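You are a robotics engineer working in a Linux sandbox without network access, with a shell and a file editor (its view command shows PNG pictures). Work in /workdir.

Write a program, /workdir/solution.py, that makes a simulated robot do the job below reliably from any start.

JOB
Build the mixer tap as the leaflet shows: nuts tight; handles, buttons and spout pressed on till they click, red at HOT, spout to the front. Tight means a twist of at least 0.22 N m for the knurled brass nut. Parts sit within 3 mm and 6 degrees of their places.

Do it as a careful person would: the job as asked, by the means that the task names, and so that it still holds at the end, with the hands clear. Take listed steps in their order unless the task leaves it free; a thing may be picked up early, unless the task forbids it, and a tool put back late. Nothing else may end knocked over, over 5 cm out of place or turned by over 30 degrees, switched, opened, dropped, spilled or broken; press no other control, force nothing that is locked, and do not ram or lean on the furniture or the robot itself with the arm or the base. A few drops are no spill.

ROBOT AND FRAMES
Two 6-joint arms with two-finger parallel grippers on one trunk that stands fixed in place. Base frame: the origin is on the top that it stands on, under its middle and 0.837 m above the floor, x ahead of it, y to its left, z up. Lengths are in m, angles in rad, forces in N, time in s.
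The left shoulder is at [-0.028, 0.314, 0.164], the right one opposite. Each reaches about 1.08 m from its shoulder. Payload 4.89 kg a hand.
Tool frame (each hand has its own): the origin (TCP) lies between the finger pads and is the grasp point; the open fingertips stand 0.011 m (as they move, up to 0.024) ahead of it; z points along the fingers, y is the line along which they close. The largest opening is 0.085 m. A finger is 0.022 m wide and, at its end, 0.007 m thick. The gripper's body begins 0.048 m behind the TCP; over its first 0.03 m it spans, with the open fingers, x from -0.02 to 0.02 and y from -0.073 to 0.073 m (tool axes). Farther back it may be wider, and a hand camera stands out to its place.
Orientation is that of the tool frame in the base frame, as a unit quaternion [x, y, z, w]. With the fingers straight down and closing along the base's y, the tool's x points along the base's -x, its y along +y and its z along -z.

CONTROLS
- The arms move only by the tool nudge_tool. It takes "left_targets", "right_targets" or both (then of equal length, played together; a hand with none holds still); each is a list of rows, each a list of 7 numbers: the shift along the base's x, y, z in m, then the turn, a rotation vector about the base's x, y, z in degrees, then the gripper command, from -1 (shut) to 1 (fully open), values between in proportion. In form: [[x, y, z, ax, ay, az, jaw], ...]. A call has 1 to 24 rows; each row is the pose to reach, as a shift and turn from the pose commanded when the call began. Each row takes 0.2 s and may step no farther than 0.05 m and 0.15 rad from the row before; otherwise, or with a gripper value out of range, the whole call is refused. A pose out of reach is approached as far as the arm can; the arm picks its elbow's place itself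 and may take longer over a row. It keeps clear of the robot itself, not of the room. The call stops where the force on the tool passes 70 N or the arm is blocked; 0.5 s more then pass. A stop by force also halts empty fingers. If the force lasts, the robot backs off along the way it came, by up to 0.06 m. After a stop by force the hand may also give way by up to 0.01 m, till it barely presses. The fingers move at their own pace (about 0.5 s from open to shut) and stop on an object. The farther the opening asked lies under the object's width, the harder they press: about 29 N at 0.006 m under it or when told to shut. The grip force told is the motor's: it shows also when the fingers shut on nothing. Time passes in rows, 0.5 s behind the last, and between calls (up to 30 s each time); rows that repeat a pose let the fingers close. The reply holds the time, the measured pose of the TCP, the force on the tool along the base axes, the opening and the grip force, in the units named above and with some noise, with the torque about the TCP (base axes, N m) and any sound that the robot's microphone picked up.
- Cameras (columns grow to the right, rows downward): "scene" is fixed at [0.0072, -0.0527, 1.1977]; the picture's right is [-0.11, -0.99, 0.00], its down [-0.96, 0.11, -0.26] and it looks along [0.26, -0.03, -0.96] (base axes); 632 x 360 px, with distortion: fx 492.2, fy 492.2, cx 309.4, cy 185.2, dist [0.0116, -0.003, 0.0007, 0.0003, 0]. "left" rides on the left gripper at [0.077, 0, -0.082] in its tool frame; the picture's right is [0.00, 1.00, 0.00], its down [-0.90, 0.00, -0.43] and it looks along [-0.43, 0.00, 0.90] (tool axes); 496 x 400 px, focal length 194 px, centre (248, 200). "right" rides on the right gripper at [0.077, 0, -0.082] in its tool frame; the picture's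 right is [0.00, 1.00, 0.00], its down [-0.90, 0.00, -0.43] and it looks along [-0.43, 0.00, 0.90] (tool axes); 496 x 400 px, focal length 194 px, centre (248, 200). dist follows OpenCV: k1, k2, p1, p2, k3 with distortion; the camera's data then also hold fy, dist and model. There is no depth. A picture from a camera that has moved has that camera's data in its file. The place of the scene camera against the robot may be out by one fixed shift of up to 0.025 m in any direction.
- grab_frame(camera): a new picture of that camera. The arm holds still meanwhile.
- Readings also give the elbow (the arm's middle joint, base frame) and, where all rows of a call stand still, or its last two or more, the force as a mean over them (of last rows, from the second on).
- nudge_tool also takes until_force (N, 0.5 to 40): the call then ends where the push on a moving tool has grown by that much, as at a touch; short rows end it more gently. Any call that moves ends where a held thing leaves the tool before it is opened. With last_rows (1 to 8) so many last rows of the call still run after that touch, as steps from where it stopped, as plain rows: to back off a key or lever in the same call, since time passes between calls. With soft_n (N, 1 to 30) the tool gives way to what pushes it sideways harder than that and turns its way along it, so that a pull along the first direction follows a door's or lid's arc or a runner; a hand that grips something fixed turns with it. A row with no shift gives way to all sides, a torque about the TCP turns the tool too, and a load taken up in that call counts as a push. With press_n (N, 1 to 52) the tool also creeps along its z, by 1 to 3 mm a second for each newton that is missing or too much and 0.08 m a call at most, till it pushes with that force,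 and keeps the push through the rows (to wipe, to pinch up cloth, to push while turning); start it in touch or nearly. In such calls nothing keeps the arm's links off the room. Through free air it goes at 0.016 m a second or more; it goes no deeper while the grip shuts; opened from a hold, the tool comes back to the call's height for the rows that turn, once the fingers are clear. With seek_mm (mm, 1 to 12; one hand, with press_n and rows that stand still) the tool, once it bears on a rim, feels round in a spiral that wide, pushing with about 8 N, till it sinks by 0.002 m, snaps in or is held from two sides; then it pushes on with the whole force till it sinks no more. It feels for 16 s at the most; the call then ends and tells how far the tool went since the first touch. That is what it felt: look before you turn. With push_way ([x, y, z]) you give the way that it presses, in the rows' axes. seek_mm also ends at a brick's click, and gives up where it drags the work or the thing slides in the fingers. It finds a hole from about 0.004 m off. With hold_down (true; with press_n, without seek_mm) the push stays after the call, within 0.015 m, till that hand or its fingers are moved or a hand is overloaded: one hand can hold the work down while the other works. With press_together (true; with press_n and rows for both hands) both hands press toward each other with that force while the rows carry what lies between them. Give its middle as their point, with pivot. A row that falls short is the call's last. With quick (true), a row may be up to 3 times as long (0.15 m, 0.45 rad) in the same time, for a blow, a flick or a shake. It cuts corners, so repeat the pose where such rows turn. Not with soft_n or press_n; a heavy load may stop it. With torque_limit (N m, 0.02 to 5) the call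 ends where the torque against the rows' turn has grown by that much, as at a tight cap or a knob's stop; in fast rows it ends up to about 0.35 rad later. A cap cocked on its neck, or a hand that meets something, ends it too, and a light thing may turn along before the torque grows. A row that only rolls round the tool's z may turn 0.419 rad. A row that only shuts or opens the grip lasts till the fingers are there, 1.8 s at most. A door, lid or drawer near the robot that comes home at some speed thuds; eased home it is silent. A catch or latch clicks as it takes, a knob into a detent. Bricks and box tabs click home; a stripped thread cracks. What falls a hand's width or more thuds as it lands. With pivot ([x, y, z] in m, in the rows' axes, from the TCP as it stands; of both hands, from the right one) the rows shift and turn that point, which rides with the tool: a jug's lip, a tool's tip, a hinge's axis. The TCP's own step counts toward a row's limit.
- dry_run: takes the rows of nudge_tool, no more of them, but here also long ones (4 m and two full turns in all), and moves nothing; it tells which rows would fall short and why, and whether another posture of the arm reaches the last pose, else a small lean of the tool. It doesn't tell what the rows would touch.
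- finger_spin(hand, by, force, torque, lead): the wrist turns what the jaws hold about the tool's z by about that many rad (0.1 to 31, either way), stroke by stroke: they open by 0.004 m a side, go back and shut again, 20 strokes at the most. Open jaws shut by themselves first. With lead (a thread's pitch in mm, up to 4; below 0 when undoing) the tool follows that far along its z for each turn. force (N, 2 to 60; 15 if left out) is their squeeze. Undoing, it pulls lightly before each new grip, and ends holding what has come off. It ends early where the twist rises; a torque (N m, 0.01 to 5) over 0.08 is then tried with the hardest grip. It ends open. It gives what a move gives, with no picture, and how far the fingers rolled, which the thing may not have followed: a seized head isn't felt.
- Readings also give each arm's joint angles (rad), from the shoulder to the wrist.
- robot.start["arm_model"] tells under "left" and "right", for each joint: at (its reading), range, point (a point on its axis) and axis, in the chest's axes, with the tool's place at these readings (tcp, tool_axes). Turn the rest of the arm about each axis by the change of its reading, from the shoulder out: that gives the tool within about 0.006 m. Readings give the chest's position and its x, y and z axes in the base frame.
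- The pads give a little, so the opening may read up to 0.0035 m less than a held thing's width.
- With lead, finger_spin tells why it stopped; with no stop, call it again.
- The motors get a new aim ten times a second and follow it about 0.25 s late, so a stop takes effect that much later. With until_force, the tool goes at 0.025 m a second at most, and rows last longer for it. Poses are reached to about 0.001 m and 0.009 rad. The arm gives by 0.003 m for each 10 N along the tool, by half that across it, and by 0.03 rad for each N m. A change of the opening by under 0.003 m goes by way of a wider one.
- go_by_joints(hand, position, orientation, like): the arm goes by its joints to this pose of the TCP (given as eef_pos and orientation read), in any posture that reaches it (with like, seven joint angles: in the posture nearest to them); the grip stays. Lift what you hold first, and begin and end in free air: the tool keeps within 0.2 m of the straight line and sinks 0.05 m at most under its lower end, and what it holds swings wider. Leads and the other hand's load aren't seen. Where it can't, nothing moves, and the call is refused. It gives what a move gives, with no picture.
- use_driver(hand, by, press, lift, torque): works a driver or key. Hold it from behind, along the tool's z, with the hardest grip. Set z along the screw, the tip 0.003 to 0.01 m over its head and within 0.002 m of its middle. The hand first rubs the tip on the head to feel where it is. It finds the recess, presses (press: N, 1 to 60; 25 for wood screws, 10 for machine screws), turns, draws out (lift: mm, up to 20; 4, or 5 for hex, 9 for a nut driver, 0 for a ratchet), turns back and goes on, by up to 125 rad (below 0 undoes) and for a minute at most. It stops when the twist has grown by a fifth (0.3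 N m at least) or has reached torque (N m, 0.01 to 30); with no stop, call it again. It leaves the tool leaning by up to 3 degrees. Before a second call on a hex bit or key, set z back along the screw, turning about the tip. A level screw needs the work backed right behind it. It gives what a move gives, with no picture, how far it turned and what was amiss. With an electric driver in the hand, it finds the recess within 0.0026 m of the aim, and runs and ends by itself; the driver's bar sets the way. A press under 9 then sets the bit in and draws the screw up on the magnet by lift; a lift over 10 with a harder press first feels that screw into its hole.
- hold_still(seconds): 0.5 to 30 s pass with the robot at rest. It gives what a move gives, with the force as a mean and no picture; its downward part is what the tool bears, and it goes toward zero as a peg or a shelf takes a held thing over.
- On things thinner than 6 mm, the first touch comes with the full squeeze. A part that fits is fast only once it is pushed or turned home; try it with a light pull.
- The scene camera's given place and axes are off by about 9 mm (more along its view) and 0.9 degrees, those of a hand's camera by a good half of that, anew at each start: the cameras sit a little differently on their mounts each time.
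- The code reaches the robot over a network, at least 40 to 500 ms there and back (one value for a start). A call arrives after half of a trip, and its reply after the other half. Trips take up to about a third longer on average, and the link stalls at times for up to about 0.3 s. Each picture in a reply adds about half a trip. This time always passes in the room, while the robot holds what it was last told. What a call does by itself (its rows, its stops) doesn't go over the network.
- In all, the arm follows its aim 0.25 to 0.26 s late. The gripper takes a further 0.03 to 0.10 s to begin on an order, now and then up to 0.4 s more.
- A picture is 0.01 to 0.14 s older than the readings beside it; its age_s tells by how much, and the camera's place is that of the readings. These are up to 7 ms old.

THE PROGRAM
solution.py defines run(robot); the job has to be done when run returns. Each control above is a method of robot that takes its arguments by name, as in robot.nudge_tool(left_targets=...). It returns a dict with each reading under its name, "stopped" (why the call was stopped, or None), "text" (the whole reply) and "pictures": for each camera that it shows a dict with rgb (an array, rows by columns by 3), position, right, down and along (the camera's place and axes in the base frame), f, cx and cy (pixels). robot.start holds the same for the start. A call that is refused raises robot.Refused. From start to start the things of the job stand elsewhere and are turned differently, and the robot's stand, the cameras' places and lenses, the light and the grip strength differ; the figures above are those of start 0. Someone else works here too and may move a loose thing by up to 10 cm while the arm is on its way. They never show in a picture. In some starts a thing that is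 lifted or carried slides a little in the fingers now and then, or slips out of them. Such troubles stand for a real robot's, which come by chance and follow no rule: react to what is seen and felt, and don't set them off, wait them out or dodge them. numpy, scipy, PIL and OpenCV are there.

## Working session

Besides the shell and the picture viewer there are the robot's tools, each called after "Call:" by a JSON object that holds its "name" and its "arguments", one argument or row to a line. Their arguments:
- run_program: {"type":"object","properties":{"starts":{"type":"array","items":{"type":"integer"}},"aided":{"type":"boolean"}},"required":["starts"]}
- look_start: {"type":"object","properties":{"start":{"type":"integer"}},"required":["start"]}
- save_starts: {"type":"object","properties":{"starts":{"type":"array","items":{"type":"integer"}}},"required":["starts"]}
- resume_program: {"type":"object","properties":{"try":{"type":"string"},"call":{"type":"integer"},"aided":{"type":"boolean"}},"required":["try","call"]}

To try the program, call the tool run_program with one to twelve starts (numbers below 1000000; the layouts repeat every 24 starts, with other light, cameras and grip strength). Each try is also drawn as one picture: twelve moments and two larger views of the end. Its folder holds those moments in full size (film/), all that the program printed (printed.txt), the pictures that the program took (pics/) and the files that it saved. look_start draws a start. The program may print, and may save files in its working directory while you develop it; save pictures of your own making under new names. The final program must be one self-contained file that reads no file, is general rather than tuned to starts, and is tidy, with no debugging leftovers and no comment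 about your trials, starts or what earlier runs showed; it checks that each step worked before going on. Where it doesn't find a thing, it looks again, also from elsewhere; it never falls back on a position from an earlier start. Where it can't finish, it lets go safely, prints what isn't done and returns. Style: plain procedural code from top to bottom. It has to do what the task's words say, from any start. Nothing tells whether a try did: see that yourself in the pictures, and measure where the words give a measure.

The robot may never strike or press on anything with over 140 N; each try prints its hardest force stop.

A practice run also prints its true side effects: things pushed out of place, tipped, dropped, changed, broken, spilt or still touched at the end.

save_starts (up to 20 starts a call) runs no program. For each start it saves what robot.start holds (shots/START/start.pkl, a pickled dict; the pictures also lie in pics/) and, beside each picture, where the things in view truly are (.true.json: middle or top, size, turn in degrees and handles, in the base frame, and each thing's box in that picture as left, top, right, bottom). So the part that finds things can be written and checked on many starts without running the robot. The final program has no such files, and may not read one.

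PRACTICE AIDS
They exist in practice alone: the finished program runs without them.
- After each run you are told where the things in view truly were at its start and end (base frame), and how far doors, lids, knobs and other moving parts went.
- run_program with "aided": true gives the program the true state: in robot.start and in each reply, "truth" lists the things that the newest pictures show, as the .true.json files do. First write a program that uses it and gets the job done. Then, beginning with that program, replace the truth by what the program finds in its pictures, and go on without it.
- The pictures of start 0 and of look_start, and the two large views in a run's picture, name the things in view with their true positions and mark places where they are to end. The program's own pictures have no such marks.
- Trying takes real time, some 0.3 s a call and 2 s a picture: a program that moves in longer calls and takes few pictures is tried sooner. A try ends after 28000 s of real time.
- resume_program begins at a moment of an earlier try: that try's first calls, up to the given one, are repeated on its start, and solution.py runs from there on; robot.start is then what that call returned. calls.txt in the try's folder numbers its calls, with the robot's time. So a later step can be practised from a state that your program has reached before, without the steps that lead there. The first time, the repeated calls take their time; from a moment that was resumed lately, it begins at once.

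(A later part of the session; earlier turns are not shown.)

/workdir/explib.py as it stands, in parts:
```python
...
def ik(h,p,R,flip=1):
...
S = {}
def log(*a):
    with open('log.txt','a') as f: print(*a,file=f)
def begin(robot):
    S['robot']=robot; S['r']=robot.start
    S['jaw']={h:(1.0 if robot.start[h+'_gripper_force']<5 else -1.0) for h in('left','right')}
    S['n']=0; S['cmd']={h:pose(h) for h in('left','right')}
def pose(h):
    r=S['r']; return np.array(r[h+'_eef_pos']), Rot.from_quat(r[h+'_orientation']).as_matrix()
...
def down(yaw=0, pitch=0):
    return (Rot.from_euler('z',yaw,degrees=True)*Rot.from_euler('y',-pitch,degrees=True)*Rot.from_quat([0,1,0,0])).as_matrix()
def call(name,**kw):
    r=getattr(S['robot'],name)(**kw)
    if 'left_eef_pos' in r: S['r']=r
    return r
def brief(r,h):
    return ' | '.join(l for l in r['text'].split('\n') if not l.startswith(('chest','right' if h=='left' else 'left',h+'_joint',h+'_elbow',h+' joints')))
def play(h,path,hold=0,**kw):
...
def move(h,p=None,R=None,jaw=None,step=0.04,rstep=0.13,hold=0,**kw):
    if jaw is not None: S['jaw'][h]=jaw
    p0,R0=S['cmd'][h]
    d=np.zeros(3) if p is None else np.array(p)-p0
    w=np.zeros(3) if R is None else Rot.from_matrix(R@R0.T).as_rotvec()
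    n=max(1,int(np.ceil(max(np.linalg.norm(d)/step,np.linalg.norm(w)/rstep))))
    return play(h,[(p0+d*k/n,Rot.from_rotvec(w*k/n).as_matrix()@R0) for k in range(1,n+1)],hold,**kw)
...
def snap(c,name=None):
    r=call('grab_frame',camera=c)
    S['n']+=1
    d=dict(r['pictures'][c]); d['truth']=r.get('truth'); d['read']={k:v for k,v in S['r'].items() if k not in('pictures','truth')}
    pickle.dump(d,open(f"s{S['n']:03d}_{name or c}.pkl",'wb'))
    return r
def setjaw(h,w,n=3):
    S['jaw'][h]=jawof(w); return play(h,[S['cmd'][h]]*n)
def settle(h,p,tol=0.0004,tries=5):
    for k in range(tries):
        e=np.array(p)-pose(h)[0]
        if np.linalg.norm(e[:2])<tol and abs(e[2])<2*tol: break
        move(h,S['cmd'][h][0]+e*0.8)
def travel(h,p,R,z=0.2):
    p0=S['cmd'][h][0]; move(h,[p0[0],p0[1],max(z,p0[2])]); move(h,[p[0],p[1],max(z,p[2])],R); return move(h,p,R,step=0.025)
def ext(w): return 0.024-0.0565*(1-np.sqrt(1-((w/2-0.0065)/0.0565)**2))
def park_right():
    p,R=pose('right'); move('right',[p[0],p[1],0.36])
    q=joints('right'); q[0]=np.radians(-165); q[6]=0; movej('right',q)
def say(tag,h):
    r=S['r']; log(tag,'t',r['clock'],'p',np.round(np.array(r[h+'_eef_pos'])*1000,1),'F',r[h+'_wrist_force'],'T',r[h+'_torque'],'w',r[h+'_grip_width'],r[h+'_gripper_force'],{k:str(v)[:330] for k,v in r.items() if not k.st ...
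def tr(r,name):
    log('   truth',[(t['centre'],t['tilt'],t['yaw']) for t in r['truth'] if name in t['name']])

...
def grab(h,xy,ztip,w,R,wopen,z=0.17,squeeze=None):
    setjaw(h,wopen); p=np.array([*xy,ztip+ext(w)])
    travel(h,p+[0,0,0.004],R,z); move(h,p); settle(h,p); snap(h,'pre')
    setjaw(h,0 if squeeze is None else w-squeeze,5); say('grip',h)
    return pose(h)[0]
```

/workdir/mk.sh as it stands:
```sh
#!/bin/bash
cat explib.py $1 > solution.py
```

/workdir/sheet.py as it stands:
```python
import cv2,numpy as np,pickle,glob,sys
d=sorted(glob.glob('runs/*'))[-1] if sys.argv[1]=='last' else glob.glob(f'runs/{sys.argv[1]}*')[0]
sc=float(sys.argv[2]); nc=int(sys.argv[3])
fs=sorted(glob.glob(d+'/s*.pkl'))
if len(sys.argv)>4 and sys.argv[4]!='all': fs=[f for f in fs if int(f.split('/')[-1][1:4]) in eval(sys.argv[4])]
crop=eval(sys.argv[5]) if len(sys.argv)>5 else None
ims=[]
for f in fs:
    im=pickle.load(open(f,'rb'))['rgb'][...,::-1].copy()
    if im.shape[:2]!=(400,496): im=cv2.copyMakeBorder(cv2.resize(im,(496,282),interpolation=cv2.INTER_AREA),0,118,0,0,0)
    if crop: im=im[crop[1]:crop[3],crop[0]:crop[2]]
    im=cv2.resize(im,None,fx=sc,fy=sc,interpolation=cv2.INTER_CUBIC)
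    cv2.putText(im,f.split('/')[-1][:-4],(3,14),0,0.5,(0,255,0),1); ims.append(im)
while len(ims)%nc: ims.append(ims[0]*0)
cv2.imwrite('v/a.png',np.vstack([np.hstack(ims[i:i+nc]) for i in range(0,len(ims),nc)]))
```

```bash
cd /workdir && cut -c1-520 runs/012_start0/log.txt; python3 sheet.py last 1.0 6 all "(138,130,358,330)"
```

```text
grip t 20.9 p [ 247.3 -284.6   46.6] F [0.5, 0.4, -0.9] T [0.0, 0.04, 0.02] w 0.0178 28.9 {}
   truth [([0.247, -0.285, 0.075], 0, -90.0), ([0.247, -0.345, 0.022], 0, -90.0), ([0.247, -0.405, 0.022], 0, -90.0)]
lift t 21.9 p [ 247.1 -284.3   99. ] F [0.2, -0.2, 0.5] T [-0.02, -0.03, 0.04] w 0.0178 28.8 {}
   truth [([0.194, -0.072, 0.062], 0, -68.0), ([0.247, -0.345, 0.022], 0, -90.0)]
over t 26.6 p [193.7 -71.3  86.1] F [0.2, 0.6, 1.0] T [0.0, 0.01, 0.0] w 0.0178 28.7 {}
  STOP stopped in row 5 (left hand): touch
down t 28.4 p [194.3 -71.6  83.7] F [0.4, 0.9, 1.1] T [-0.01, 0.0, 0.0] w 0.0178 28.7 {'stopped in row 5 (left hand)': "the force on the tool changed by as much as was asked; the commanded pose now lies on the row's line, as far along as the tool got"}
  STOP stopped in row 2 (left hand): it sank and bears again, or is held from two sides; the commanded pose is now the measured one
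seek t 35.7 p [191.7 -70.6  80.2] F [1.3, 1.3, 0.5] T [-0.01, -0.01, -0.02] w 0.0178 28.6 {'the left tool went since the first touch': '[-0.0023, 0.0008, -0.0032]', 'stopped in row 2 (left hand)': 'it sank and bears again, or is held from two sides; the commanded pose is now the measured one'}
   truth [([0.192, -0.071, 0.056], 1, -68.0), ([0.247, -0.345, 0.022], 0, -90.0)]
   truth [([0.192, -0.071, 0.045], 0, -68.0), ([0.247, -0.345, 0.022], 0, -90.0)]
grip t 46.4 p [ 246.9 -345.3   46.2] F [0.1, 0.2, 0.3] T [0.01, -0.02, 0.02] w 0.0174 28.7 {}
   truth [([0.192, -0.071, 0.045], 0, -68.0), ([0.247, -0.345, 0.076], 2, -90.0), ([0.247, -0.405, 0.022], 0, -90.0)]
lift t 47.4 p [ 247.3 -345.2   99. ] F [-0.1, -0.5, 0.4] T [0.05, -0.06, 0.03] w 0.0174 28.5 {}
   truth [([0.192, -0.071, 0.045], 0, -68.0), ([0.264, -0.042, 0.062], 2, -68.0)]
over t 55.7 p [263.8 -42.5  85.6] F [0.1, 0.2, 0.4] T [-0.02, -0.01, 0.02] w 0.0174 28.7 {}
  STOP stopped in row 2 (left hand): it sank and bears again, or is held from two sides; the commanded pose is now the measured one
seek t 61.1 p [262.1 -42.7  80.3] F [0.6, -0.1, -0.7] T [0.0, -0.02, 0.03] w 0.0174 28.8 {'the left tool went since the first touch': '[-0.0021, -0.0002, 0.0001]', 'stopped in row 2 (left hand)': 'it sank and bears again, or is held from two sides; the commanded pose is now the measured one'}
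clock: 61.1
left_eef_pos: [0.2621, -0.0427, 0.0803]
left_orientation: [0.551, 0.834, 0.004, 0.005]
left_wrist_force: [0.6, -0.1, -0.7]
left_mean force: [-0.01, 1.18, 7.12]
left_torque: [0.0, -0.02, 0.03]
left_grip_width: 0.0174
left_gripper_force: 28.8
left_joint angles: [0.895, 0.215, 0.0, 2.073, 2.295, 1.581, -0.272]
left_elbow: [0.1087, 0.3438, 0.5831]
right_eef_pos: [-0.3954, -0.679, 0.3596]
right_orientation: [0.991, 0.132, 0.002, 0.0]
right_wrist_force: [0.1, -0.5, 0.0]
right_mean force: [0.08, 0.0, 0.05]
right_torque: [0.01, 0.01, 0.0]
right_grip_width: 0.0855
right_gripper_force: 0.2
right_joint angles: [-2.883, 0.037, 0.0, 1.501, 1.534, 1.571, -0.007]
right_elbow: [0.0481, -0.4279, 0.5911]
left joints allow a turn about the tool's z of: [2.793, -3.316]
the left tool went since the first touch: [-0.0021, -0.0002, 0.0001]
chest position: [0.0001, 0.0003, 0.1641]
chest axes: [[1.0, 0.0, 0.0], [0.0, 1.0, 0.0], [0.0, 0.0, 1.0]]
stopped in row 2 (left hand): it sank and bears again, or is held from two sides; the commanded pose is now the measured one
   truth [([0.192, -0.071, 0.045], 0, -68.0), ([0.262, -0.043, 0.057], 3, -67.0)]
   truth [([0.192, -0.071, 0.045], 0, -68.0), ([0.262, -0.043, 0.045], 0, -67.0)]
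grip t 76.4 p [ 246.5 -404.5   45.9] F [-0.1, 0.0, -0.1] T [0.03, 0.0, 0.04] w 0.0176 28.5 {}
   truth [([0.192, -0.071, 0.045], 0, -68.0), ([0.262, -0.043, 0.045], 0, -67.0), ([0.245, -0.407, 0.076], 1, -90.0)]
lift t 77.3 p [ 245.5 -405.8   99.3] F [-0.3, -1.0, -0.5] T [-0.02, -0.01, 0.01] w 0.0176 28.9 {}
   truth [([0.192, -0.071, 0.045], 0, -68.0), ([0.262, -0.043, 0.045], 0, -67.0), ([0.335, -0.015, 0.063], 1, -68.0)]
over t 83.8 p [334.9 -14.2  85.9] F [-0.8, 0.8, 0.4] T [0.05, -0.03, -0.01] w 0.0176 28.7 {}
  STOP stopped in row 2 (left hand): it sank and bears again, or is held from two sides; the commanded pose is now the measured one
seek t 94.6 p [334.6 -13.   80.4] F [-0.4, -0.9, -0.1] T [-0.02, 0.05, -0.01] w 0.0176 28.8 {'the left tool went since the first touch': '[-0.0005, 0.0014, -0.0019]', 'stopped in row 2 (left hand)': 'it sank and bears again, or is held from two sides; the commanded pose is now the measured one'}
   truth [([0.192, -0.071, 0.045], 0, -68.0), ([0.262, -0.043, 0.045], 0, -67.0), ([0.335, -0.014, 0.057], 0, -65.0)]
   truth [([0.192, -0.071, 0.045], 0, -68.0), ([0.262, -0.043, 0.045], 0, -67.0), ([0.335, -0.014, 0.045], 0, -66.0)]
grip t 108.1 p [ 498.3 -221.9   37.5] F [-0.3, -0.7, 0.0] T [-0.02, 0.0, -0.01] w 0.0182 28.8 {}
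   truth [([0.498, -0.222, 0.189], 0, -35.0), ([0.497, -0.554, 0.026], 0, -127.0)]
   truth [([0.194, -0.071, 0.086], 0, -43.0), ([0.497, -0.554, 0.026], 0, -127.0)]
over up=0.0375 t 116.3 p [194.2 -71.1  97.2] F [0.1, 0.3, -0.5] T [-0.02, -0.01, -0.04] w 0.0182 28.8 {}
  STOP stopped in row 2 (left hand): it sank and bears again, or is held from two sides; the commanded pose is now the measured one
seek t 121.9 p [192.2 -72.3  85.9] F [1.2, 0.2, 1.6] T [0.01, 0.02, 0.0] w 0.0182 28.9 {'the left tool went since the first touch': '[-0.0018, -0.0006, 0.0001]', 'stopped in row 2 (left hand)': 'it sank and bears again, or is held from two sides; the commanded pose is now the measured one'}
   truth [([0.192, -0.072, 0.075], 1, -42.0), ([0.497, -0.554, 0.026], 0, -127.0)]
   truth [([0.192, -0.071, 0.045], 0, -68.0), ([0.262, -0.043, 0.045], 0, -67.0), ([0.335, -0.014, 0.045], 0, -66.0)]
   truth [([0.192, -0.072, 0.074], 0, -42.0), ([0.497, -0.554, 0.026], 0, -127.0)]
   truth [([0.192, -0.071, 0.045], 0, -68.0), ([0.262, -0.043, 0.045], 0, -67.0), ([0.335, -0.014, 0.045], 0, -66.0)]
grip t 138.1 p [ 442.5 -379.9   89.4] F [-1.1, -0.1, 0.1] T [0.03, 0.01, 0.03] w 0.0162 28.5 {}
   truth [([0.44, -0.379, 0.157], 0, -90.0)]
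   truth [([0.264, -0.042, 0.111], 0, -158.0)]
over up=0.0794 t 148.6 p [264.  -42.2 139.5] F [-0.2, 0.1, -0.7] T [-0.01, 0.02, -0.01] w 0.0162 27.9 {}
seek t 166.8 p [262.2 -45.6 126.2] F [4.4, 1.1, 7.4] T [0.02, -0.24, -0.04] w 0.0155 29.0 {'the left tool went since the first touch': '[-0.0018, -0.0035, -0.0012]'}
   truth [([0.262, -0.045, 0.1], 3, -148.0)]
   truth [([0.192, -0.071, 0.045], 0, -68.0), ([0.262, -0.043, 0.045], 0, -67.0), ([0.335, -0.014, 0.045], 0, -66.0)]
   truth [([0.263, -0.043, 0.099], 0, -148.0)]
   truth [([0.192, -0.071, 0.045], 0, -68.0), ([0.262, -0.043, 0.045], 0, -67.0), ([0.335, -0.014, 0.045], 0, -66.0)]
grip t 190.2 p [ 496.9 -554.2   37.4] F [-0.1, -0.3, 0.5] T [0.0, 0.0, 0.01] w 0.018 29.0 {}
   truth [([0.192, -0.072, 0.074], 0, -42.0), ([0.496, -0.553, 0.188], 0, -127.0)]
   truth [([0.192, -0.072, 0.074], 0, -42.0), ([0.335, -0.014, 0.086], 0, 5.0)]
over up=0.0374 t 201.0 p [334.8 -14.3  97.3] F [0.4, -0.3, -1.4] T [0.03, 0.0, 0.0] w 0.018 28.8 {}
  STOP stopped in row 2 (right hand): it sank and bears again, or is held from two sides; the commanded pose is now the measured one
seek t 207.4 p [332.5 -14.2  85.6] F [0.3, -0.9, 0.3] T [0.04, -0.02, 0.0] w 0.0177 28.2 {'the right tool went since the first touch': '[-0.002, -0.0002, 0.0]', 'stopped in row 2 (right hand)': 'it sank and bears again, or is held from two sides; the commanded pose is now the measured one'}
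   truth [([0.192, -0.072, 0.074], 0, -42.0), ([0.333, -0.014, 0.075], 1, 8.0)]
   truth [([0.192, -0.071, 0.045], 0, -68.0), ([0.262, -0.043, 0.045], 0, -67.0), ([0.335, -0.014, 0.045], 0, -66.0)]
   truth [([0.192, -0.072, 0.074], 0, -42.0), ([0.333, -0.014, 0.074], 0, 8.0)]
   truth [([0.192, -0.071, 0.045], 0, -68.0), ([0.262, -0.043, 0.045], 0, -67.0), ([0.335, -0.014, 0.045], 0, -66.0)]
```

View /workdir/v/a.png

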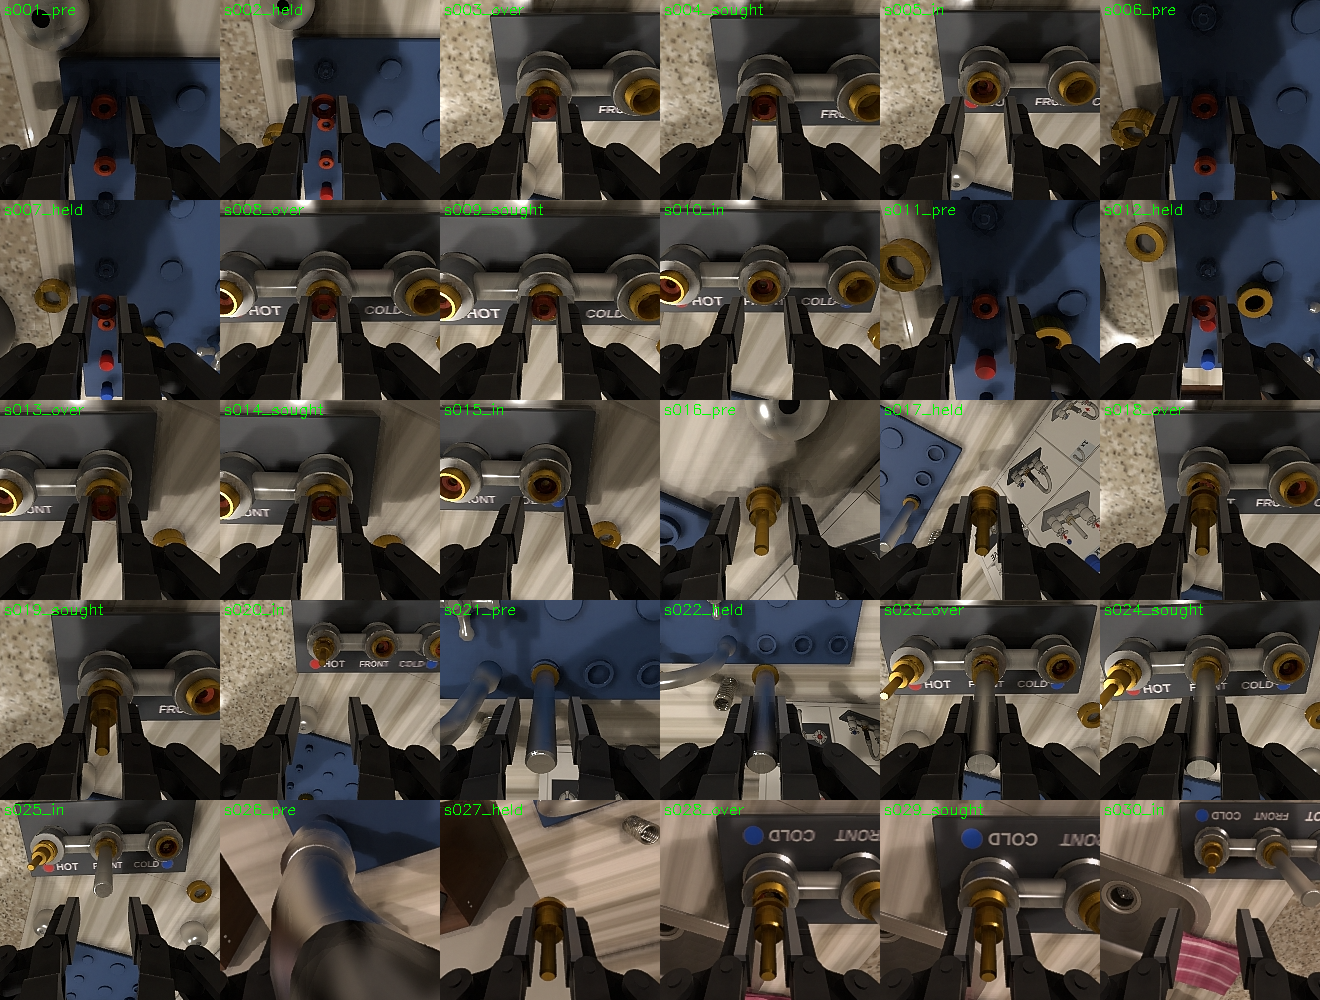

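```bash
cd /workdir
tail -3 runs/012_start0/calls.txt | cut -c1-200
cat > e3.py <<'E'
C=np.array([0.2631,-0.0429]); U=np.array([np.cos(np.radians(22.2)),np.sin(np.radians(22.2))])
SK=[C-U*0.076,C,C+U*0.076]
def run(robot):
    begin(robot); h='right'
    p=grab(h,[0.437,-0.073],0.003,0.036,down(20),0.05,0.24)
    up=p[2]
    move(h,[0.437,-0.073,0.23]); tr(snap(h,'held'),'nut')
    s=SK[0]
    travel(h,[*s,0.11+up],down(67),0.23); settle(h,[*s,0.105+up]); tr(snap(h,'over'),'nut'); say('over up=%.4f'%up,h)
    move(h,[*s,0.08+up],step=0.005,until_force=3); settle(h,[*s,0.078+up]); say('over2',h)
    move(h,[*s,0.05+up],step=0.002,until_force=3); say('down',h); tr(snap(h,'down'),'nut')
    for k in range(6):
        r=call('finger_spin',hand=h,by=[1.0,3.0,6.28,6.28,6.28,6.28][k],force=15,torque=0.3,lead=2.0); say('spin',h); log(r['right_orientation'])
        if k==0: log(brief(r,h))
        r=snap(h,'spun'); tr(r,'nut'); tr(r,'body')
E
./mk.sh e3.py
```

```text
149 208.9 s nudge_tool
150 210.1 s nudge_tool
151 210.2 s grab_frame
```

Call:
{"name": "resume_program", "arguments": {
  "try": "012_start0",
  "call": 151,
  "aided": true
}}

```text
start 0: the program ran to its end; ended at 345 s after 40 calls; force stops 0; side effects: none; picture: runs/013_start0/film.png
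truly, at the start (base frame, m): mixer body middle [0.263, -0.043, 0.028], turned 22.0 degrees; orange seal middle [0.247, -0.285, 0.022], turned -90.0 degrees; orange seal middle [0.247, -0.345, 0.022], turned -90.0 degrees; orange seal middle [0.247, -0.405, 0.022], turned -90.0 degrees; valve cartridge middle [0.498, -0.222, 0.026], turned -35.0 degrees; bell cover middle [0.216, -0.222, 0.017], turned 90.0 degrees; valve cartridge middle [0.497, -0.554, 0.026], turned -127.0 degrees; bell cover middle [0.474, -0.154, 0.017], turned 55.0 degrees; riser pipe middle [0.442, -0.38, 0.061], turned -90.0 degrees; coil spring middle [0.512, -0.439, 0.03], turned -122.0 degrees; black collar middle [0.188, -0.553, 0.005], turned 112.0 degrees; knurled brass nut middle [0.437, -0.073, 0.007], turned 94.0 degrees; knurled brass nut middle [0.295, -0.439, 0.017], turned 117.0 degrees; knurled brass nut middle [0.189, -0.38, 0.007], turned -123.0 degrees; cross handle middle [0.377, -0.441, 0.025], turned -90.0 degrees; cross handle middle [0.371, -0.535, 0.025], turned -73.0 degrees
truly, at the end (base frame, m): mixer body middle [0.263, -0.043, 0.028], turned 23.0 degrees; orange seal middle [0.192, -0.073, 0.045], turned -66.0 degrees; orange seal middle [0.263, -0.044, 0.045], turned -66.0 degrees; orange seal middle [0.333, -0.014, 0.045], turned -67.0 degrees; valve cartridge middle [0.193, -0.073, 0.074], turned -42.0 degrees; bell cover middle [0.216, -0.222, 0.017], turned 90.0 degrees; valve cartridge middle [0.334, -0.014, 0.074], turned 5.0 degrees; bell cover middle [0.474, -0.154, 0.017], turned 55.0 degrees; riser pipe middle [0.263, -0.044, 0.099], turned -147.0 degrees; coil spring middle [0.512, -0.439, 0.03], turned -122.0 degrees; knurled brass nut middle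 [0.193, -0.073, 0.056], turned 123.0 degrees; knurled brass nut middle [0.295, -0.438, 0.017], turned 118.0 degrees; knurled brass nut middle [0.189, -0.38, 0.007], turned -123.0 degrees; cross handle middle [0.377, -0.44, 0.025], turned -90.0 degrees; cross handle middle [0.371, -0.534, 0.025], turned -73.0 degrees; blue button middle [0.248, -0.524, 0.024], turned -90.0 degrees
```

```bash
cd /workdir && cut -c1-700 runs/013_start0/log.txt; python3 sheet.py last 1.0 5 all "(118,130,378,330)"
```

```text
grip t 215.2 p [436.8 -73.   26.1] F [0.3, 0.2, 0.2] T [-0.03, 0.01, 0.0] w 0.0349 28.8 {}
   truth [([0.436, -0.072, 0.209], 0, 94.0), ([0.295, -0.438, 0.017], 0, 118.0), ([0.189, -0.38, 0.007], 0, -123.0)]
   truth [([0.192, -0.072, 0.112], 0, 141.0), ([0.295, -0.438, 0.017], 0, 118.0), ([0.189, -0.38, 0.007], 0, -123.0)]
over up=0.0261 t 225.4 p [192.3 -72.  130.8] F [0.1, 0.4, 0.0] T [-0.02, 0.02, 0.08] w 0.0349 28.5 {}
over2 t 228.9 p [192.7 -71.9 104.6] F [-0.1, -0.3, 0.3] T [-0.02, -0.01, -0.01] w 0.0349 28.8 {}
  STOP stopped in row 14 (right hand): touch
down t 232.3 p [192.9 -71.9  78.6] F [0.1, -0.4, -1.2] T [0.01, -0.01, 0.01] w 0.0349 29.1 {'stopped in row 14 (right hand)': "the force on the tool changed by as much as was asked; the commanded pose now lies on the row's line, as far along as the tool got"}
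   truth [([0.193, -0.072, 0.06], 0, 141.0), ([0.295, -0.438, 0.017], 0, 118.0), ([0.189, -0.38, 0.007], 0, -123.0)]
spin t 238.3 p [192.7 -71.7  78.3] F [-0.9, -0.2, -0.4] T [0.05, 0.02, 0.0] w 0.0523 0.0 {'fingers rolled': '0.995', 'strokes': '1'}
[-0.086, 0.996, 0.001, 0.001]
clock: 238.3 | right_eef_pos: [0.1927, -0.0717, 0.0783] | right_orientation: [-0.086, 0.996, 0.001, 0.001] | right_wrist_force: [-0.9, -0.2, -0.4] | right_mean force: [-0.07, 0.02, 0.02] | right_torque: [0.05, 0.02, 0.0] | right_grip_width: 0.0523 | right_gripper_force: 0.0 | fingers rolled: 0.995 | strokes: 1
   truth [([0.193, -0.072, 0.06], 0, 84.0), ([0.295, -0.438, 0.017], 0, 118.0), ([0.189, -0.38, 0.007], 0, -123.0)]
   truth [([0.263, -0.043, 0.028], 0, 22.0)]
spin t 253.6 p [192.9 -71.9  77.8] F [-0.6, -0.7, 0.6] T [-0.02, 0.03, 0.0] w 0.0523 0.1 {'fingers rolled': '3.002', 'strokes': '3'}
[0.362, 0.932, 0.002, 0.0]
   truth [([0.193, -0.072, 0.059], 0, -87.0), ([0.295, -0.438, 0.017], 0, 118.0), ([0.189, -0.38, 0.007], 0, -123.0)]
   truth [([0.263, -0.043, 0.028], 0, 23.0)]
spin t 282.1 p [193.  -72.5  76.9] F [1.0, -0.3, -0.1] T [-0.06, 0.03, -0.02] w 0.0523 0.0 {'fingers rolled': '6.283', 'strokes': '3'}
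[0.36, 0.933, 0.006, -0.003]
   truth [([0.193, -0.072, 0.058], 0, -87.0), ([0.295, -0.438, 0.017], 0, 118.0), ([0.189, -0.38, 0.007], 0, -123.0)]
   truth [([0.263, -0.043, 0.028], 0, 23.0)]
spin t 309.3 p [193.1 -72.7  75.3] F [0.0, -0.1, -0.6] T [0.03, -0.01, 0.0] w 0.0523 0.1 {'fingers rolled': '6.283', 'strokes': '3'}
[0.36, 0.933, 0.01, -0.003]
   truth [([0.193, -0.072, 0.056], 0, -87.0), ([0.295, -0.438, 0.017], 0, 118.0), ([0.189, -0.38, 0.007], 0, -123.0)]
   truth [([0.263, -0.043, 0.028], 0, 23.0)]
spin t 333.4 p [193.4 -72.6  75.4] F [0.5, -0.3, -0.2] T [0.0, -0.03, -0.02] w 0.0523 0.1 {'fingers rolled': '2.443', 'strokes': '3'}
[-0.411, 0.912, 0.007, 0.004]
   truth [([0.193, -0.073, 0.056], 0, 124.0), ([0.295, -0.438, 0.017], 0, 118.0), ([0.189, -0.38, 0.007], 0, -123.0)]
   truth [([0.263, -0.043, 0.028], 0, 23.0)]
spin t 345.3 p [193.3 -72.6  75.5] F [-0.2, 0.1, -0.1] T [0.0, -0.02, 0.0] w 0.0523 0.1 {'fingers rolled': '0.0', 'strokes': '2'}
[-0.411, 0.912, 0.005, 0.006]
   truth [([0.193, -0.073, 0.056], 0, 123.0), ([0.295, -0.438, 0.017], 0, 118.0), ([0.189, -0.38, 0.007], 0, -123.0)]
   truth [([0.263, -0.043, 0.028], 0, 23.0)]
```

View /workdir/v/a.png

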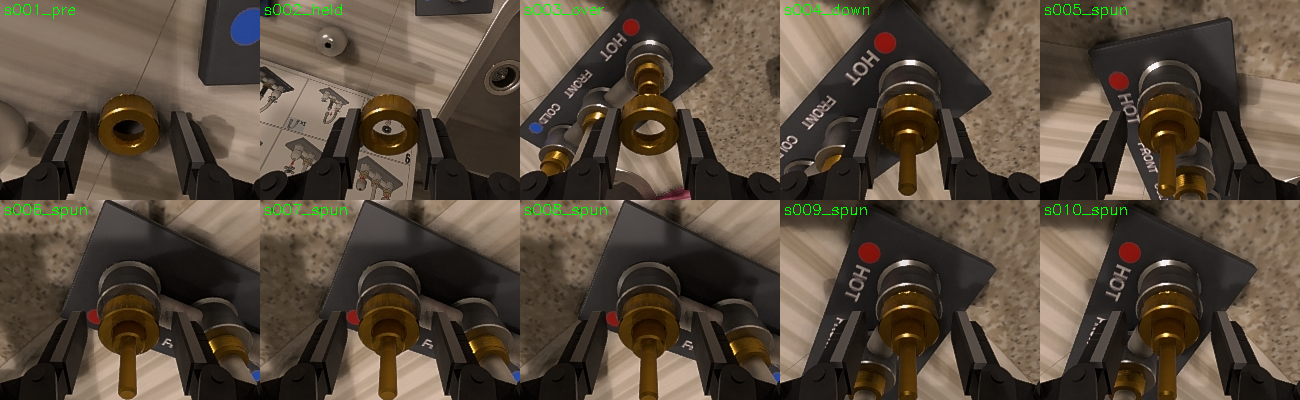

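View /workdir/runs/013_start0/film.png

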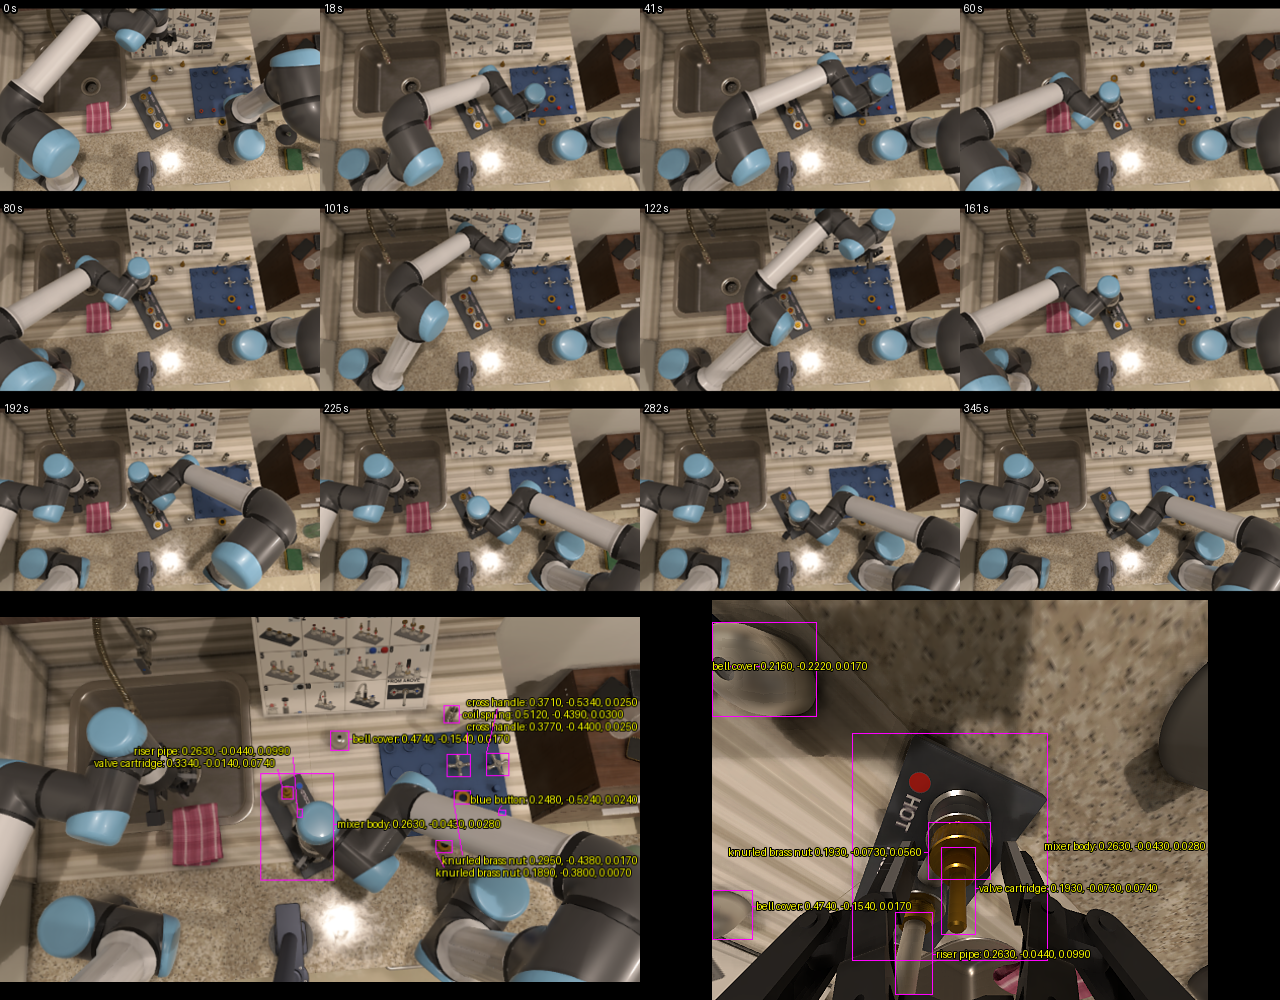

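```bash
cd /workdir && tail -2 runs/013_start0/calls.txt; cat > e4.py <<'E'
C=np.array([0.2631,-0.0434]); U=np.array([np.cos(np.radians(22.6)),np.sin(np.radians(22.6))])
SK=[C-U*0.076,C,C+U*0.076]
def tilted(xy,z,yaw,pitch,w,ahead=0.004):
    R=down(yaw,pitch); f=np.array([np.cos(np.radians(yaw)),np.sin(np.radians(yaw)),0])
    return np.array([*xy,z])+f*ahead-R[:,2]*ext(w),R
def run(robot):
    begin(robot); h='right'
    r=call('finger_spin',hand=h,by=1,force=15,torque=0.3,lead=1.5); log(brief(r,h)); S['cmd'][h]=pose(h)
    move(h,[*SK[0],0.21]); 
    R=down(-90,35); p,R=tilted([0.295,-0.438],0.01+0.008,-90,35,0.036)
    move(h,[0.3,0.2,0.25]) if 0 else 0
    p,R=tilted([0.295,-0.438],0.01+0.008,-70,35,0.036)
    setjaw(h,0.05)
    q=ik(h,p+[0,0,0.2],R); log(q)
    travel(h,p+[0,0,0.2],down(-70),0.22); move(h,None,R); move(h,p+[0,0,0.02]); move(h,p,step=0.01,until_force=4); settle(h,p); snap(h,'pre')
    setjaw(h,0,5); say('grip',h)
    move(h,p+[0,0,0.22]); tr(snap(h,'held'),'nut')
    p,R=tilted(SK[1],0.155+0.008,112,35,0.036)
    move(h,[0.3,-0.25,0.26],down(20,35)); travel(h,p,R,0.24); settle(h,p); tr(snap(h,'over'),'nut')
    move(h,p-[0,0,0.02],step=0.003,until_force=3); say('on',h); settle(h,p-[0,0,0.02]);
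    move(h,p-[0,0,0.08],step=0.005,until_force=3); say('on',h); settle(h,p-[0,0,0.08]);
    move(h,p-[0,0,0.11],step=0.002,until_force=3); say('down',h); tr(snap(h,'down'),'nut'); snap('scene')
E
./mk.sh e4.py
```

```text
190 345.3 s finger_spin
191 345.4 s grab_frame
```

Call:
{"name": "resume_program", "arguments": {
  "try": "013_start0",
  "call": 191,
  "aided": true
}}

```text
start 0: the program ran to its end; ended at 402 s after 41 calls; force stops 3, the hardest at 101 N; side effects: mixer body is still touched; picture: runs/014_start0/film.png
truly, at the start (base frame, m): mixer body middle [0.263, -0.043, 0.028], turned 22.0 degrees; orange seal middle [0.247, -0.285, 0.022], turned -90.0 degrees; orange seal middle [0.247, -0.345, 0.022], turned -90.0 degrees; orange seal middle [0.247, -0.405, 0.022], turned -90.0 degrees; valve cartridge middle [0.498, -0.222, 0.026], turned -35.0 degrees; bell cover middle [0.216, -0.222, 0.017], turned 90.0 degrees; valve cartridge middle [0.497, -0.554, 0.026], turned -127.0 degrees; bell cover middle [0.474, -0.154, 0.017], turned 55.0 degrees; riser pipe middle [0.442, -0.38, 0.061], turned -90.0 degrees; coil spring middle [0.512, -0.439, 0.03], turned -122.0 degrees; black collar middle [0.188, -0.553, 0.005], turned 112.0 degrees; knurled brass nut middle [0.437, -0.073, 0.007], turned 94.0 degrees; knurled brass nut middle [0.295, -0.439, 0.017], turned 117.0 degrees; knurled brass nut middle [0.189, -0.38, 0.007], turned -123.0 degrees; cross handle middle [0.377, -0.441, 0.025], turned -90.0 degrees; cross handle middle [0.371, -0.535, 0.025], turned -73.0 degrees
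truly, at the end (base frame, m): mixer body middle [0.263, -0.043, 0.028], turned 23.0 degrees; valve cartridge middle [0.193, -0.073, 0.074], turned -42.0 degrees; bell cover middle [0.216, -0.222, 0.017], turned 90.0 degrees; valve cartridge middle [0.334, -0.014, 0.074], turned 5.0 degrees; bell cover middle [0.474, -0.154, 0.017], turned 55.0 degrees; riser pipe middle [0.189, -0.002, 0.019], turned 35.0 degrees; coil spring middle [0.512, -0.439, 0.03], turned -122.0 degrees; knurled brass nut middle [0.193, -0.073, 0.056], turned 122.0 degrees; knurled brass nut middle [0.189, -0.38, 0.007], turned -123.0 degrees; cross handle middle [0.377, -0.44, 0.025], turned -90.0 degrees; cross handle middle [0.371, -0.534, 0.025], turned -73.0 degrees; swan neck middle [0.443, -0.482, 0.072], turned 0.0 degrees; checked cloth middle [0.262, 0.213, 0.01]; tap nozzle middle [0.541, 0.318, 0.211], turned to -0.0 degrees (shut 0.0, open 28.0); blue parts board middle [0.345, -0.403, 0.022], turned -90.0 degrees; top counter drawer middle [0.137, -0.314, -0.152], slid to 0.0 (shut 0.0, open 0.38)
truly, parts that move: tap nozzle turns from 0 (shut) to 28 (open) degrees: -0 at the start, -0 to -0 on the way, -0 at the end; tap hose turns from 0 (shut) to 22 (open) degrees: -0 at the start, -0 to -0 on the way, -0 at the end; top counter drawer slides from 0 (shut) to 380 (open) mm: 0 at the start, 0 to 0 on the way, 0 at the end
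```

```bash
cd /workdir && cut -c1-700 runs/014_start0/log.txt; python3 sheet.py last 0.7 3 all; tail -1 runs/014_start0/calls.txt
```

```text
clock: 355.6 | right_eef_pos: [0.1929, -0.0726, 0.0755] | right_orientation: [-0.385, 0.923, 0.001, 0.006] | right_wrist_force: [0.3, -0.3, -0.2] | right_mean force: [-0.03, 0.05, 0.22] | right_torque: [0.01, -0.02, 0.0] | right_grip_width: 0.0522 | right_gripper_force: 0.1 | fingers rolled: 0.017 | strokes: 2 | stopped: the twist at the wrist rose to the torque asked for
[-0.0724 -0.8178  0.      2.5094  1.9706  2.1216  1.07  ]
grip t 373.8 p [ 292.  -429.2  126.1] F [0.3, -0.1, -0.3] T [-0.04, 0.01, 0.0] w 0.0001 23.3 {}
   truth [([0.193, -0.073, 0.056], 0, 122.0), ([0.295, -0.438, 0.017], 0, 118.0), ([0.189, -0.38, 0.007], 0, -123.0)]
   truth [([0.193, -0.073, 0.056], 0, 122.0), ([0.189, -0.38, 0.007], 0, -123.0)]
  STOP stopped in row 4 (right hand): touch
on t 387.8 p [266.7 -51.8 175.7] F [0.7, 0.3, 0.5] T [-0.02, -0.01, 0.01] w 0.0001 19.1 {'stopped in row 4 (right hand)': "the force on the tool changed by as much as was asked; the commanded pose now lies on the row's line, as far along as the tool got"}
  STOP stopped in row 1 (right hand): the force on the tool passed its limit at 93 N (the readings are from after the stop); the commanded pose is now the measured one
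  STOP stopped in row 2 (right hand): touch
on t 392.7 p [269.1 -52.8 175.4] F [0.2, -0.6, 4.8] T [0.04, 0.02, 0.0] w 0.0001 23.1 {'stops so far': '1, the hardest at 93 N', 'stopped in row 2 (right hand)': "the force on the tool changed by as much as was asked; the commanded pose now lies on the row's line, as far along as the tool got"}
  STOP stopped in row 2 (right hand): the force on the tool passed its limit at 101 N (the readings are from after the stop); the commanded pose is now the measured one
  STOP stopped in row 2 (right hand): the force on the tool passed its limit at 86 N (the readings are from after the stop); the commanded pose is now the measured one
  STOP stopped in row 15 (right hand): touch
down t 401.2 p [267.3 -51.   74.6] F [-0.1, 0.0, -0.5] T [0.0, 0.0, -0.02] w 0.0001 23.3 {'stops so far': '3, the hardest at 101 N', 'stopped in row 15 (right hand)': "the force on the tool changed by as much as was asked; the commanded pose now lies on the row's line, as far along as the tool got"}
   truth [([0.193, -0.073, 0.056], 0, 122.0), ([0.189, -0.38, 0.007], 0, -123.0)]
232 401.4 s grab_frame
```

View /workdir/v/a.png

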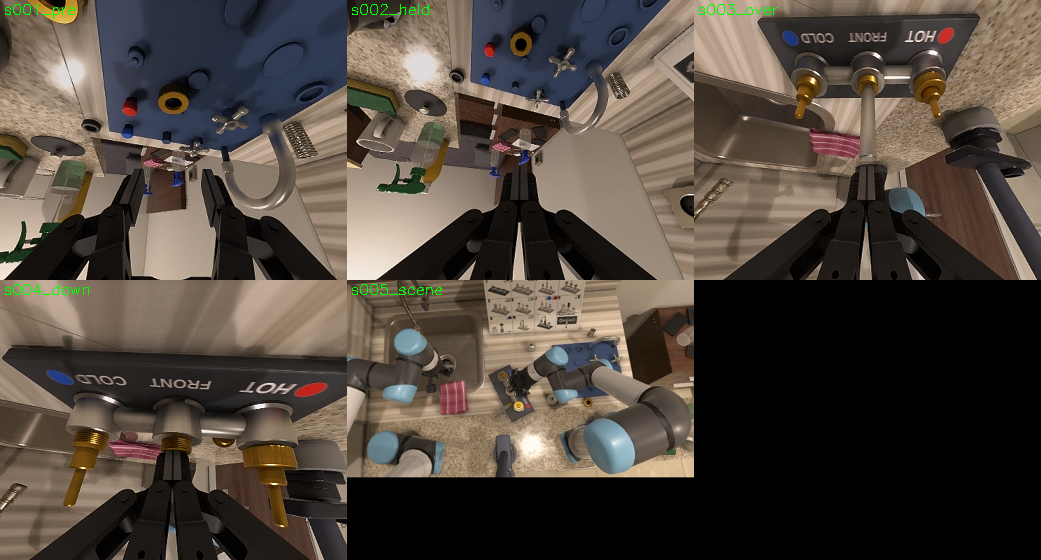

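```bash
cd /workdir && python3 - <<'E'
s=open('explib.py').read()
s=s.replace("""        if np.linalg.norm(e[:2])<tol and abs(e[2])<2*tol: break
""","""        if np.linalg.norm(e[:2])<tol and abs(e[2])<2*tol: break
        if np.linalg.norm(e)>0.005: log('FAR',e,brief(S['r'],h)); raise SystemExit
""")
s+='''
def tilted(xy,z,yaw,pitch,w,ahead=0.004):
    R=down(yaw,pitch); f=np.array([np.cos(np.radians(yaw)),np.sin(np.radians(yaw)),0])
    return np.array([*xy,z])+f*ahead-R[:,2]*ext(w),R
def dry(h,p,R):
    p0,R0=S['cmd'][h]
    r=S['robot'].dry_run(**{h+'_targets':[[*map(float,p-p0),*map(float,np.degrees(Rot.from_matrix(R@R0.T).as_rotvec())),S['jaw'][h]]]}); log('dry',r['text'][:400])
'''
open('explib.py','w').write(s)
E
cat > e4.py <<'E'
C=np.array([0.2631,-0.0434]); U=np.array([np.cos(np.radians(22.6)),np.sin(np.radians(22.6))])
SK=[C-U*0.076,C,C+U*0.076]
def run(robot):
    begin(robot); h='right'
    move(h,[*SK[0],0.24]); 
    p,R=tilted([0.295,-0.438],0.01+0.008,-70,35,0.036)
    move(h,[0.3,-0.42,0.24],down(-70)); dry(h,p,R)
    move(h,[0.4,-0.42,0.3],down(0)); park_right()
    h='left'
    setjaw(h,0.05)
    travel(h,p+[0,0,0.2],down(-70),0.24); move(h,None,R); dry(h,p,R); move(h,p+[0,0,0.02]); move(h,p,step=0.01,until_force=4); settle(h,p); snap(h,'pre')
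    setjaw(h,0,5); say('grip',h)
    move(h,p+[0,0,0.22]); tr(snap(h,'held'),'nut')
    p,R=tilted(SK[1],0.155+0.008,-68,35,0.036)
    travel(h,p,R,0.24); settle(h,p); tr(snap(h,'over'),'nut')
    move(h,p-[0,0,0.02],step=0.003,until_force=3); say('on',h); settle(h,p-[0,0,0.02]);
    move(h,p-[0,0,0.08],step=0.005,until_force=3); say('on',h); settle(h,p-[0,0,0.08]);
    move(h,p-[0,0,0.11],step=0.002,until_force=3); say('down',h); tr(snap(h,'down'),'nut'); snap('scene')
E
./mk.sh e4.py
```

```text
(no output)
```

Call:
{"name": "resume_program", "arguments": {
  "try": "013_start0",
  "call": 191,
  "aided": true
}}

```text
start 0: the program ran to its end; ended at 396 s after 38 calls; force stops 0; side effects: mixer nut1 is still touched; picture: runs/015_start0/film.png
truly, at the start (base frame, m): mixer body middle [0.263, -0.043, 0.028], turned 22.0 degrees; orange seal middle [0.247, -0.285, 0.022], turned -90.0 degrees; orange seal middle [0.247, -0.345, 0.022], turned -90.0 degrees; orange seal middle [0.247, -0.405, 0.022], turned -90.0 degrees; valve cartridge middle [0.498, -0.222, 0.026], turned -35.0 degrees; bell cover middle [0.216, -0.222, 0.017], turned 90.0 degrees; valve cartridge middle [0.497, -0.554, 0.026], turned -127.0 degrees; bell cover middle [0.474, -0.154, 0.017], turned 55.0 degrees; riser pipe middle [0.442, -0.38, 0.061], turned -90.0 degrees; coil spring middle [0.512, -0.439, 0.03], turned -122.0 degrees; black collar middle [0.188, -0.553, 0.005], turned 112.0 degrees; knurled brass nut middle [0.437, -0.073, 0.007], turned 94.0 degrees; knurled brass nut middle [0.295, -0.439, 0.017], turned 117.0 degrees; knurled brass nut middle [0.189, -0.38, 0.007], turned -123.0 degrees; cross handle middle [0.377, -0.441, 0.025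], turned -90.0 degrees; cross handle middle [0.371, -0.535, 0.025], turned -73.0 degrees
truly, at the end (base frame, m): mixer body middle [0.263, -0.043, 0.028], turned 23.0 degrees; valve cartridge middle [0.193, -0.073, 0.074], turned -42.0 degrees; bell cover middle [0.216, -0.222, 0.017], turned 90.0 degrees; valve cartridge middle [0.334, -0.014, 0.074], turned 5.0 degrees; bell cover middle [0.474, -0.154, 0.017], turned 55.0 degrees; riser pipe middle [0.263, -0.044, 0.099], turned -147.0 degrees; coil spring middle [0.512, -0.439, 0.03], turned -122.0 degrees; black collar middle [0.188, -0.553, 0.005], turned 112.0 degrees; knurled brass nut middle [0.193, -0.073, 0.056], turned 122.0 degrees; knurled brass nut middle [0.263, -0.043, 0.06], turned 120.0 degrees; knurled brass nut middle [0.189, -0.38, 0.007], turned -123.0 degrees; cross handle middle [0.377, -0.44, 0.025], turned -90.0 degrees; red button middle [0.248, -0.464, 0.024], turned -90.0 degrees; cross handle middle [0.371, -0.534, 0.025], turned -73.0 degrees; blue button middle [0.248, -0.524, 0.024], turned -90.0 degrees; swan neck middle [0.443, -0.482, 0.072], turned 0.0 degrees
truly, parts that move: tap nozzle turns from 0 (shut) to 28 (open) degrees: -0 at the start, -0 to -0 on the way, -0 at the end; top counter drawer slides from 0 (shut) to 380 (open) mm: 0 at the start, 0 to 0 on the way, 0 at the end
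```

```bash
cd /workdir && cut -c1-500 runs/015_start0/log.txt; python3 sheet.py last 0.7 3 all; tail -1 runs/015_start0/calls.txt
```

```text
dry right hand would fall short: row 1 (row 1: the arm would meet the robot's body; short by 0.066 m and 0.192 rad; another posture of the arm reaches the last pose)
dry every row is in reach
grip t 373.4 p [ 292.1 -429.3   36.9] F [-0.9, 0.0, 0.6] T [0.01, -0.02, -0.01] w 0.0352 28.8 {}
   truth [([0.193, -0.073, 0.056], 0, 122.0), ([0.296, -0.438, 0.237], 0, 118.0), ([0.189, -0.38, 0.007], 0, -123.0)]
   truth [([0.193, -0.073, 0.056], 0, 122.0), ([0.263, -0.044, 0.163], 0, 120.0), ([0.189, -0.38, 0.007], 0, -123.0)]
on t 386.1 p [259.  -35.  161.3] F [0.3, -0.1, -0.8] T [-0.04, 0.0, -0.01] w 0.0352 28.4 {}
on t 392.3 p [259.8 -34.8 101.5] F [0.1, -0.4, -1.2] T [0.01, 0.02, 0.01] w 0.0352 28.9 {}
  STOP stopped in row 13 (left hand): touch
down t 395.5 p [259.7 -34.9  79.6] F [-0.2, 0.5, -0.6] T [-0.04, -0.03, -0.01] w 0.0352 28.4 {'stopped in row 13 (left hand)': "the force on the tool changed by as much as was asked; the commanded pose now lies on the row's line, as far along as the tool got"}
   truth [([0.193, -0.073, 0.056], 0, 122.0), ([0.263, -0.043, 0.06], 0, 120.0), ([0.189, -0.38, 0.007], 0, -123.0)]
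229 395.8 s grab_frame
```

View /workdir/v/a.png

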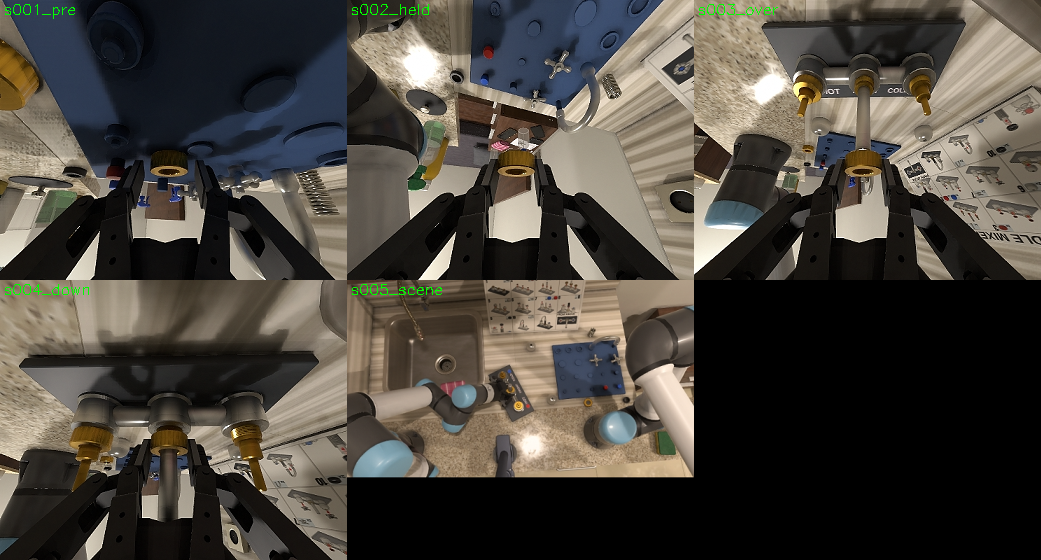

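```bash
cd /workdir && cat > e5.py <<'E'
C=np.array([0.2631,-0.0434]); U=np.array([np.cos(np.radians(22.6)),np.sin(np.radians(22.6))])
SK=[C-U*0.076,C,C+U*0.076]
def arc(h,z,y0,y1,step=8,hold=0,**kw):
    n=int(np.ceil(abs(y1-y0)/step))
    return play(h,[tilted(SK[1],z,y0+(y1-y0)*k/n,35,0.036) for k in range(1,n+1)],hold,**kw)
def yawof(h):
    R=pose(h)[1]; return np.degrees(np.arctan2(R[1,1],R[0,1]))-90
def run(robot):
    begin(robot); h='left'; z=0.0605
    arc(h,z,-68,-108,torque_limit=0.15); say('first',h)
    for k in range(18):
        setjaw(h,0.046,2); z=max(z-0.0003,0.055); arc(h,z,yawof(h),-28); setjaw(h,0,3)
        r=arc(h,z,-28,-108,torque_limit=0.15); say('stroke %.1f'%yawof(h),h)
        if k%4==0 or r['stopped']: q=snap(h,'s'); tr(q,'nut'); tr(q,'body')
        if r['stopped']: break
    setjaw(h,0.046,2); arc(h,z,yawof(h),-38); setjaw(h,0,3); y=-38
    for k in range(22):
        arc(h,z,y,y-2,hold=3); y-=2; say('tight %.1f %.1f'%(y,yawof(h)),h)
        if k%4==3: q=snap(h,'s'); tr(q,'nut'); tr(q,'body')
E
./mk.sh e5.py
```

```text
(no output)
```

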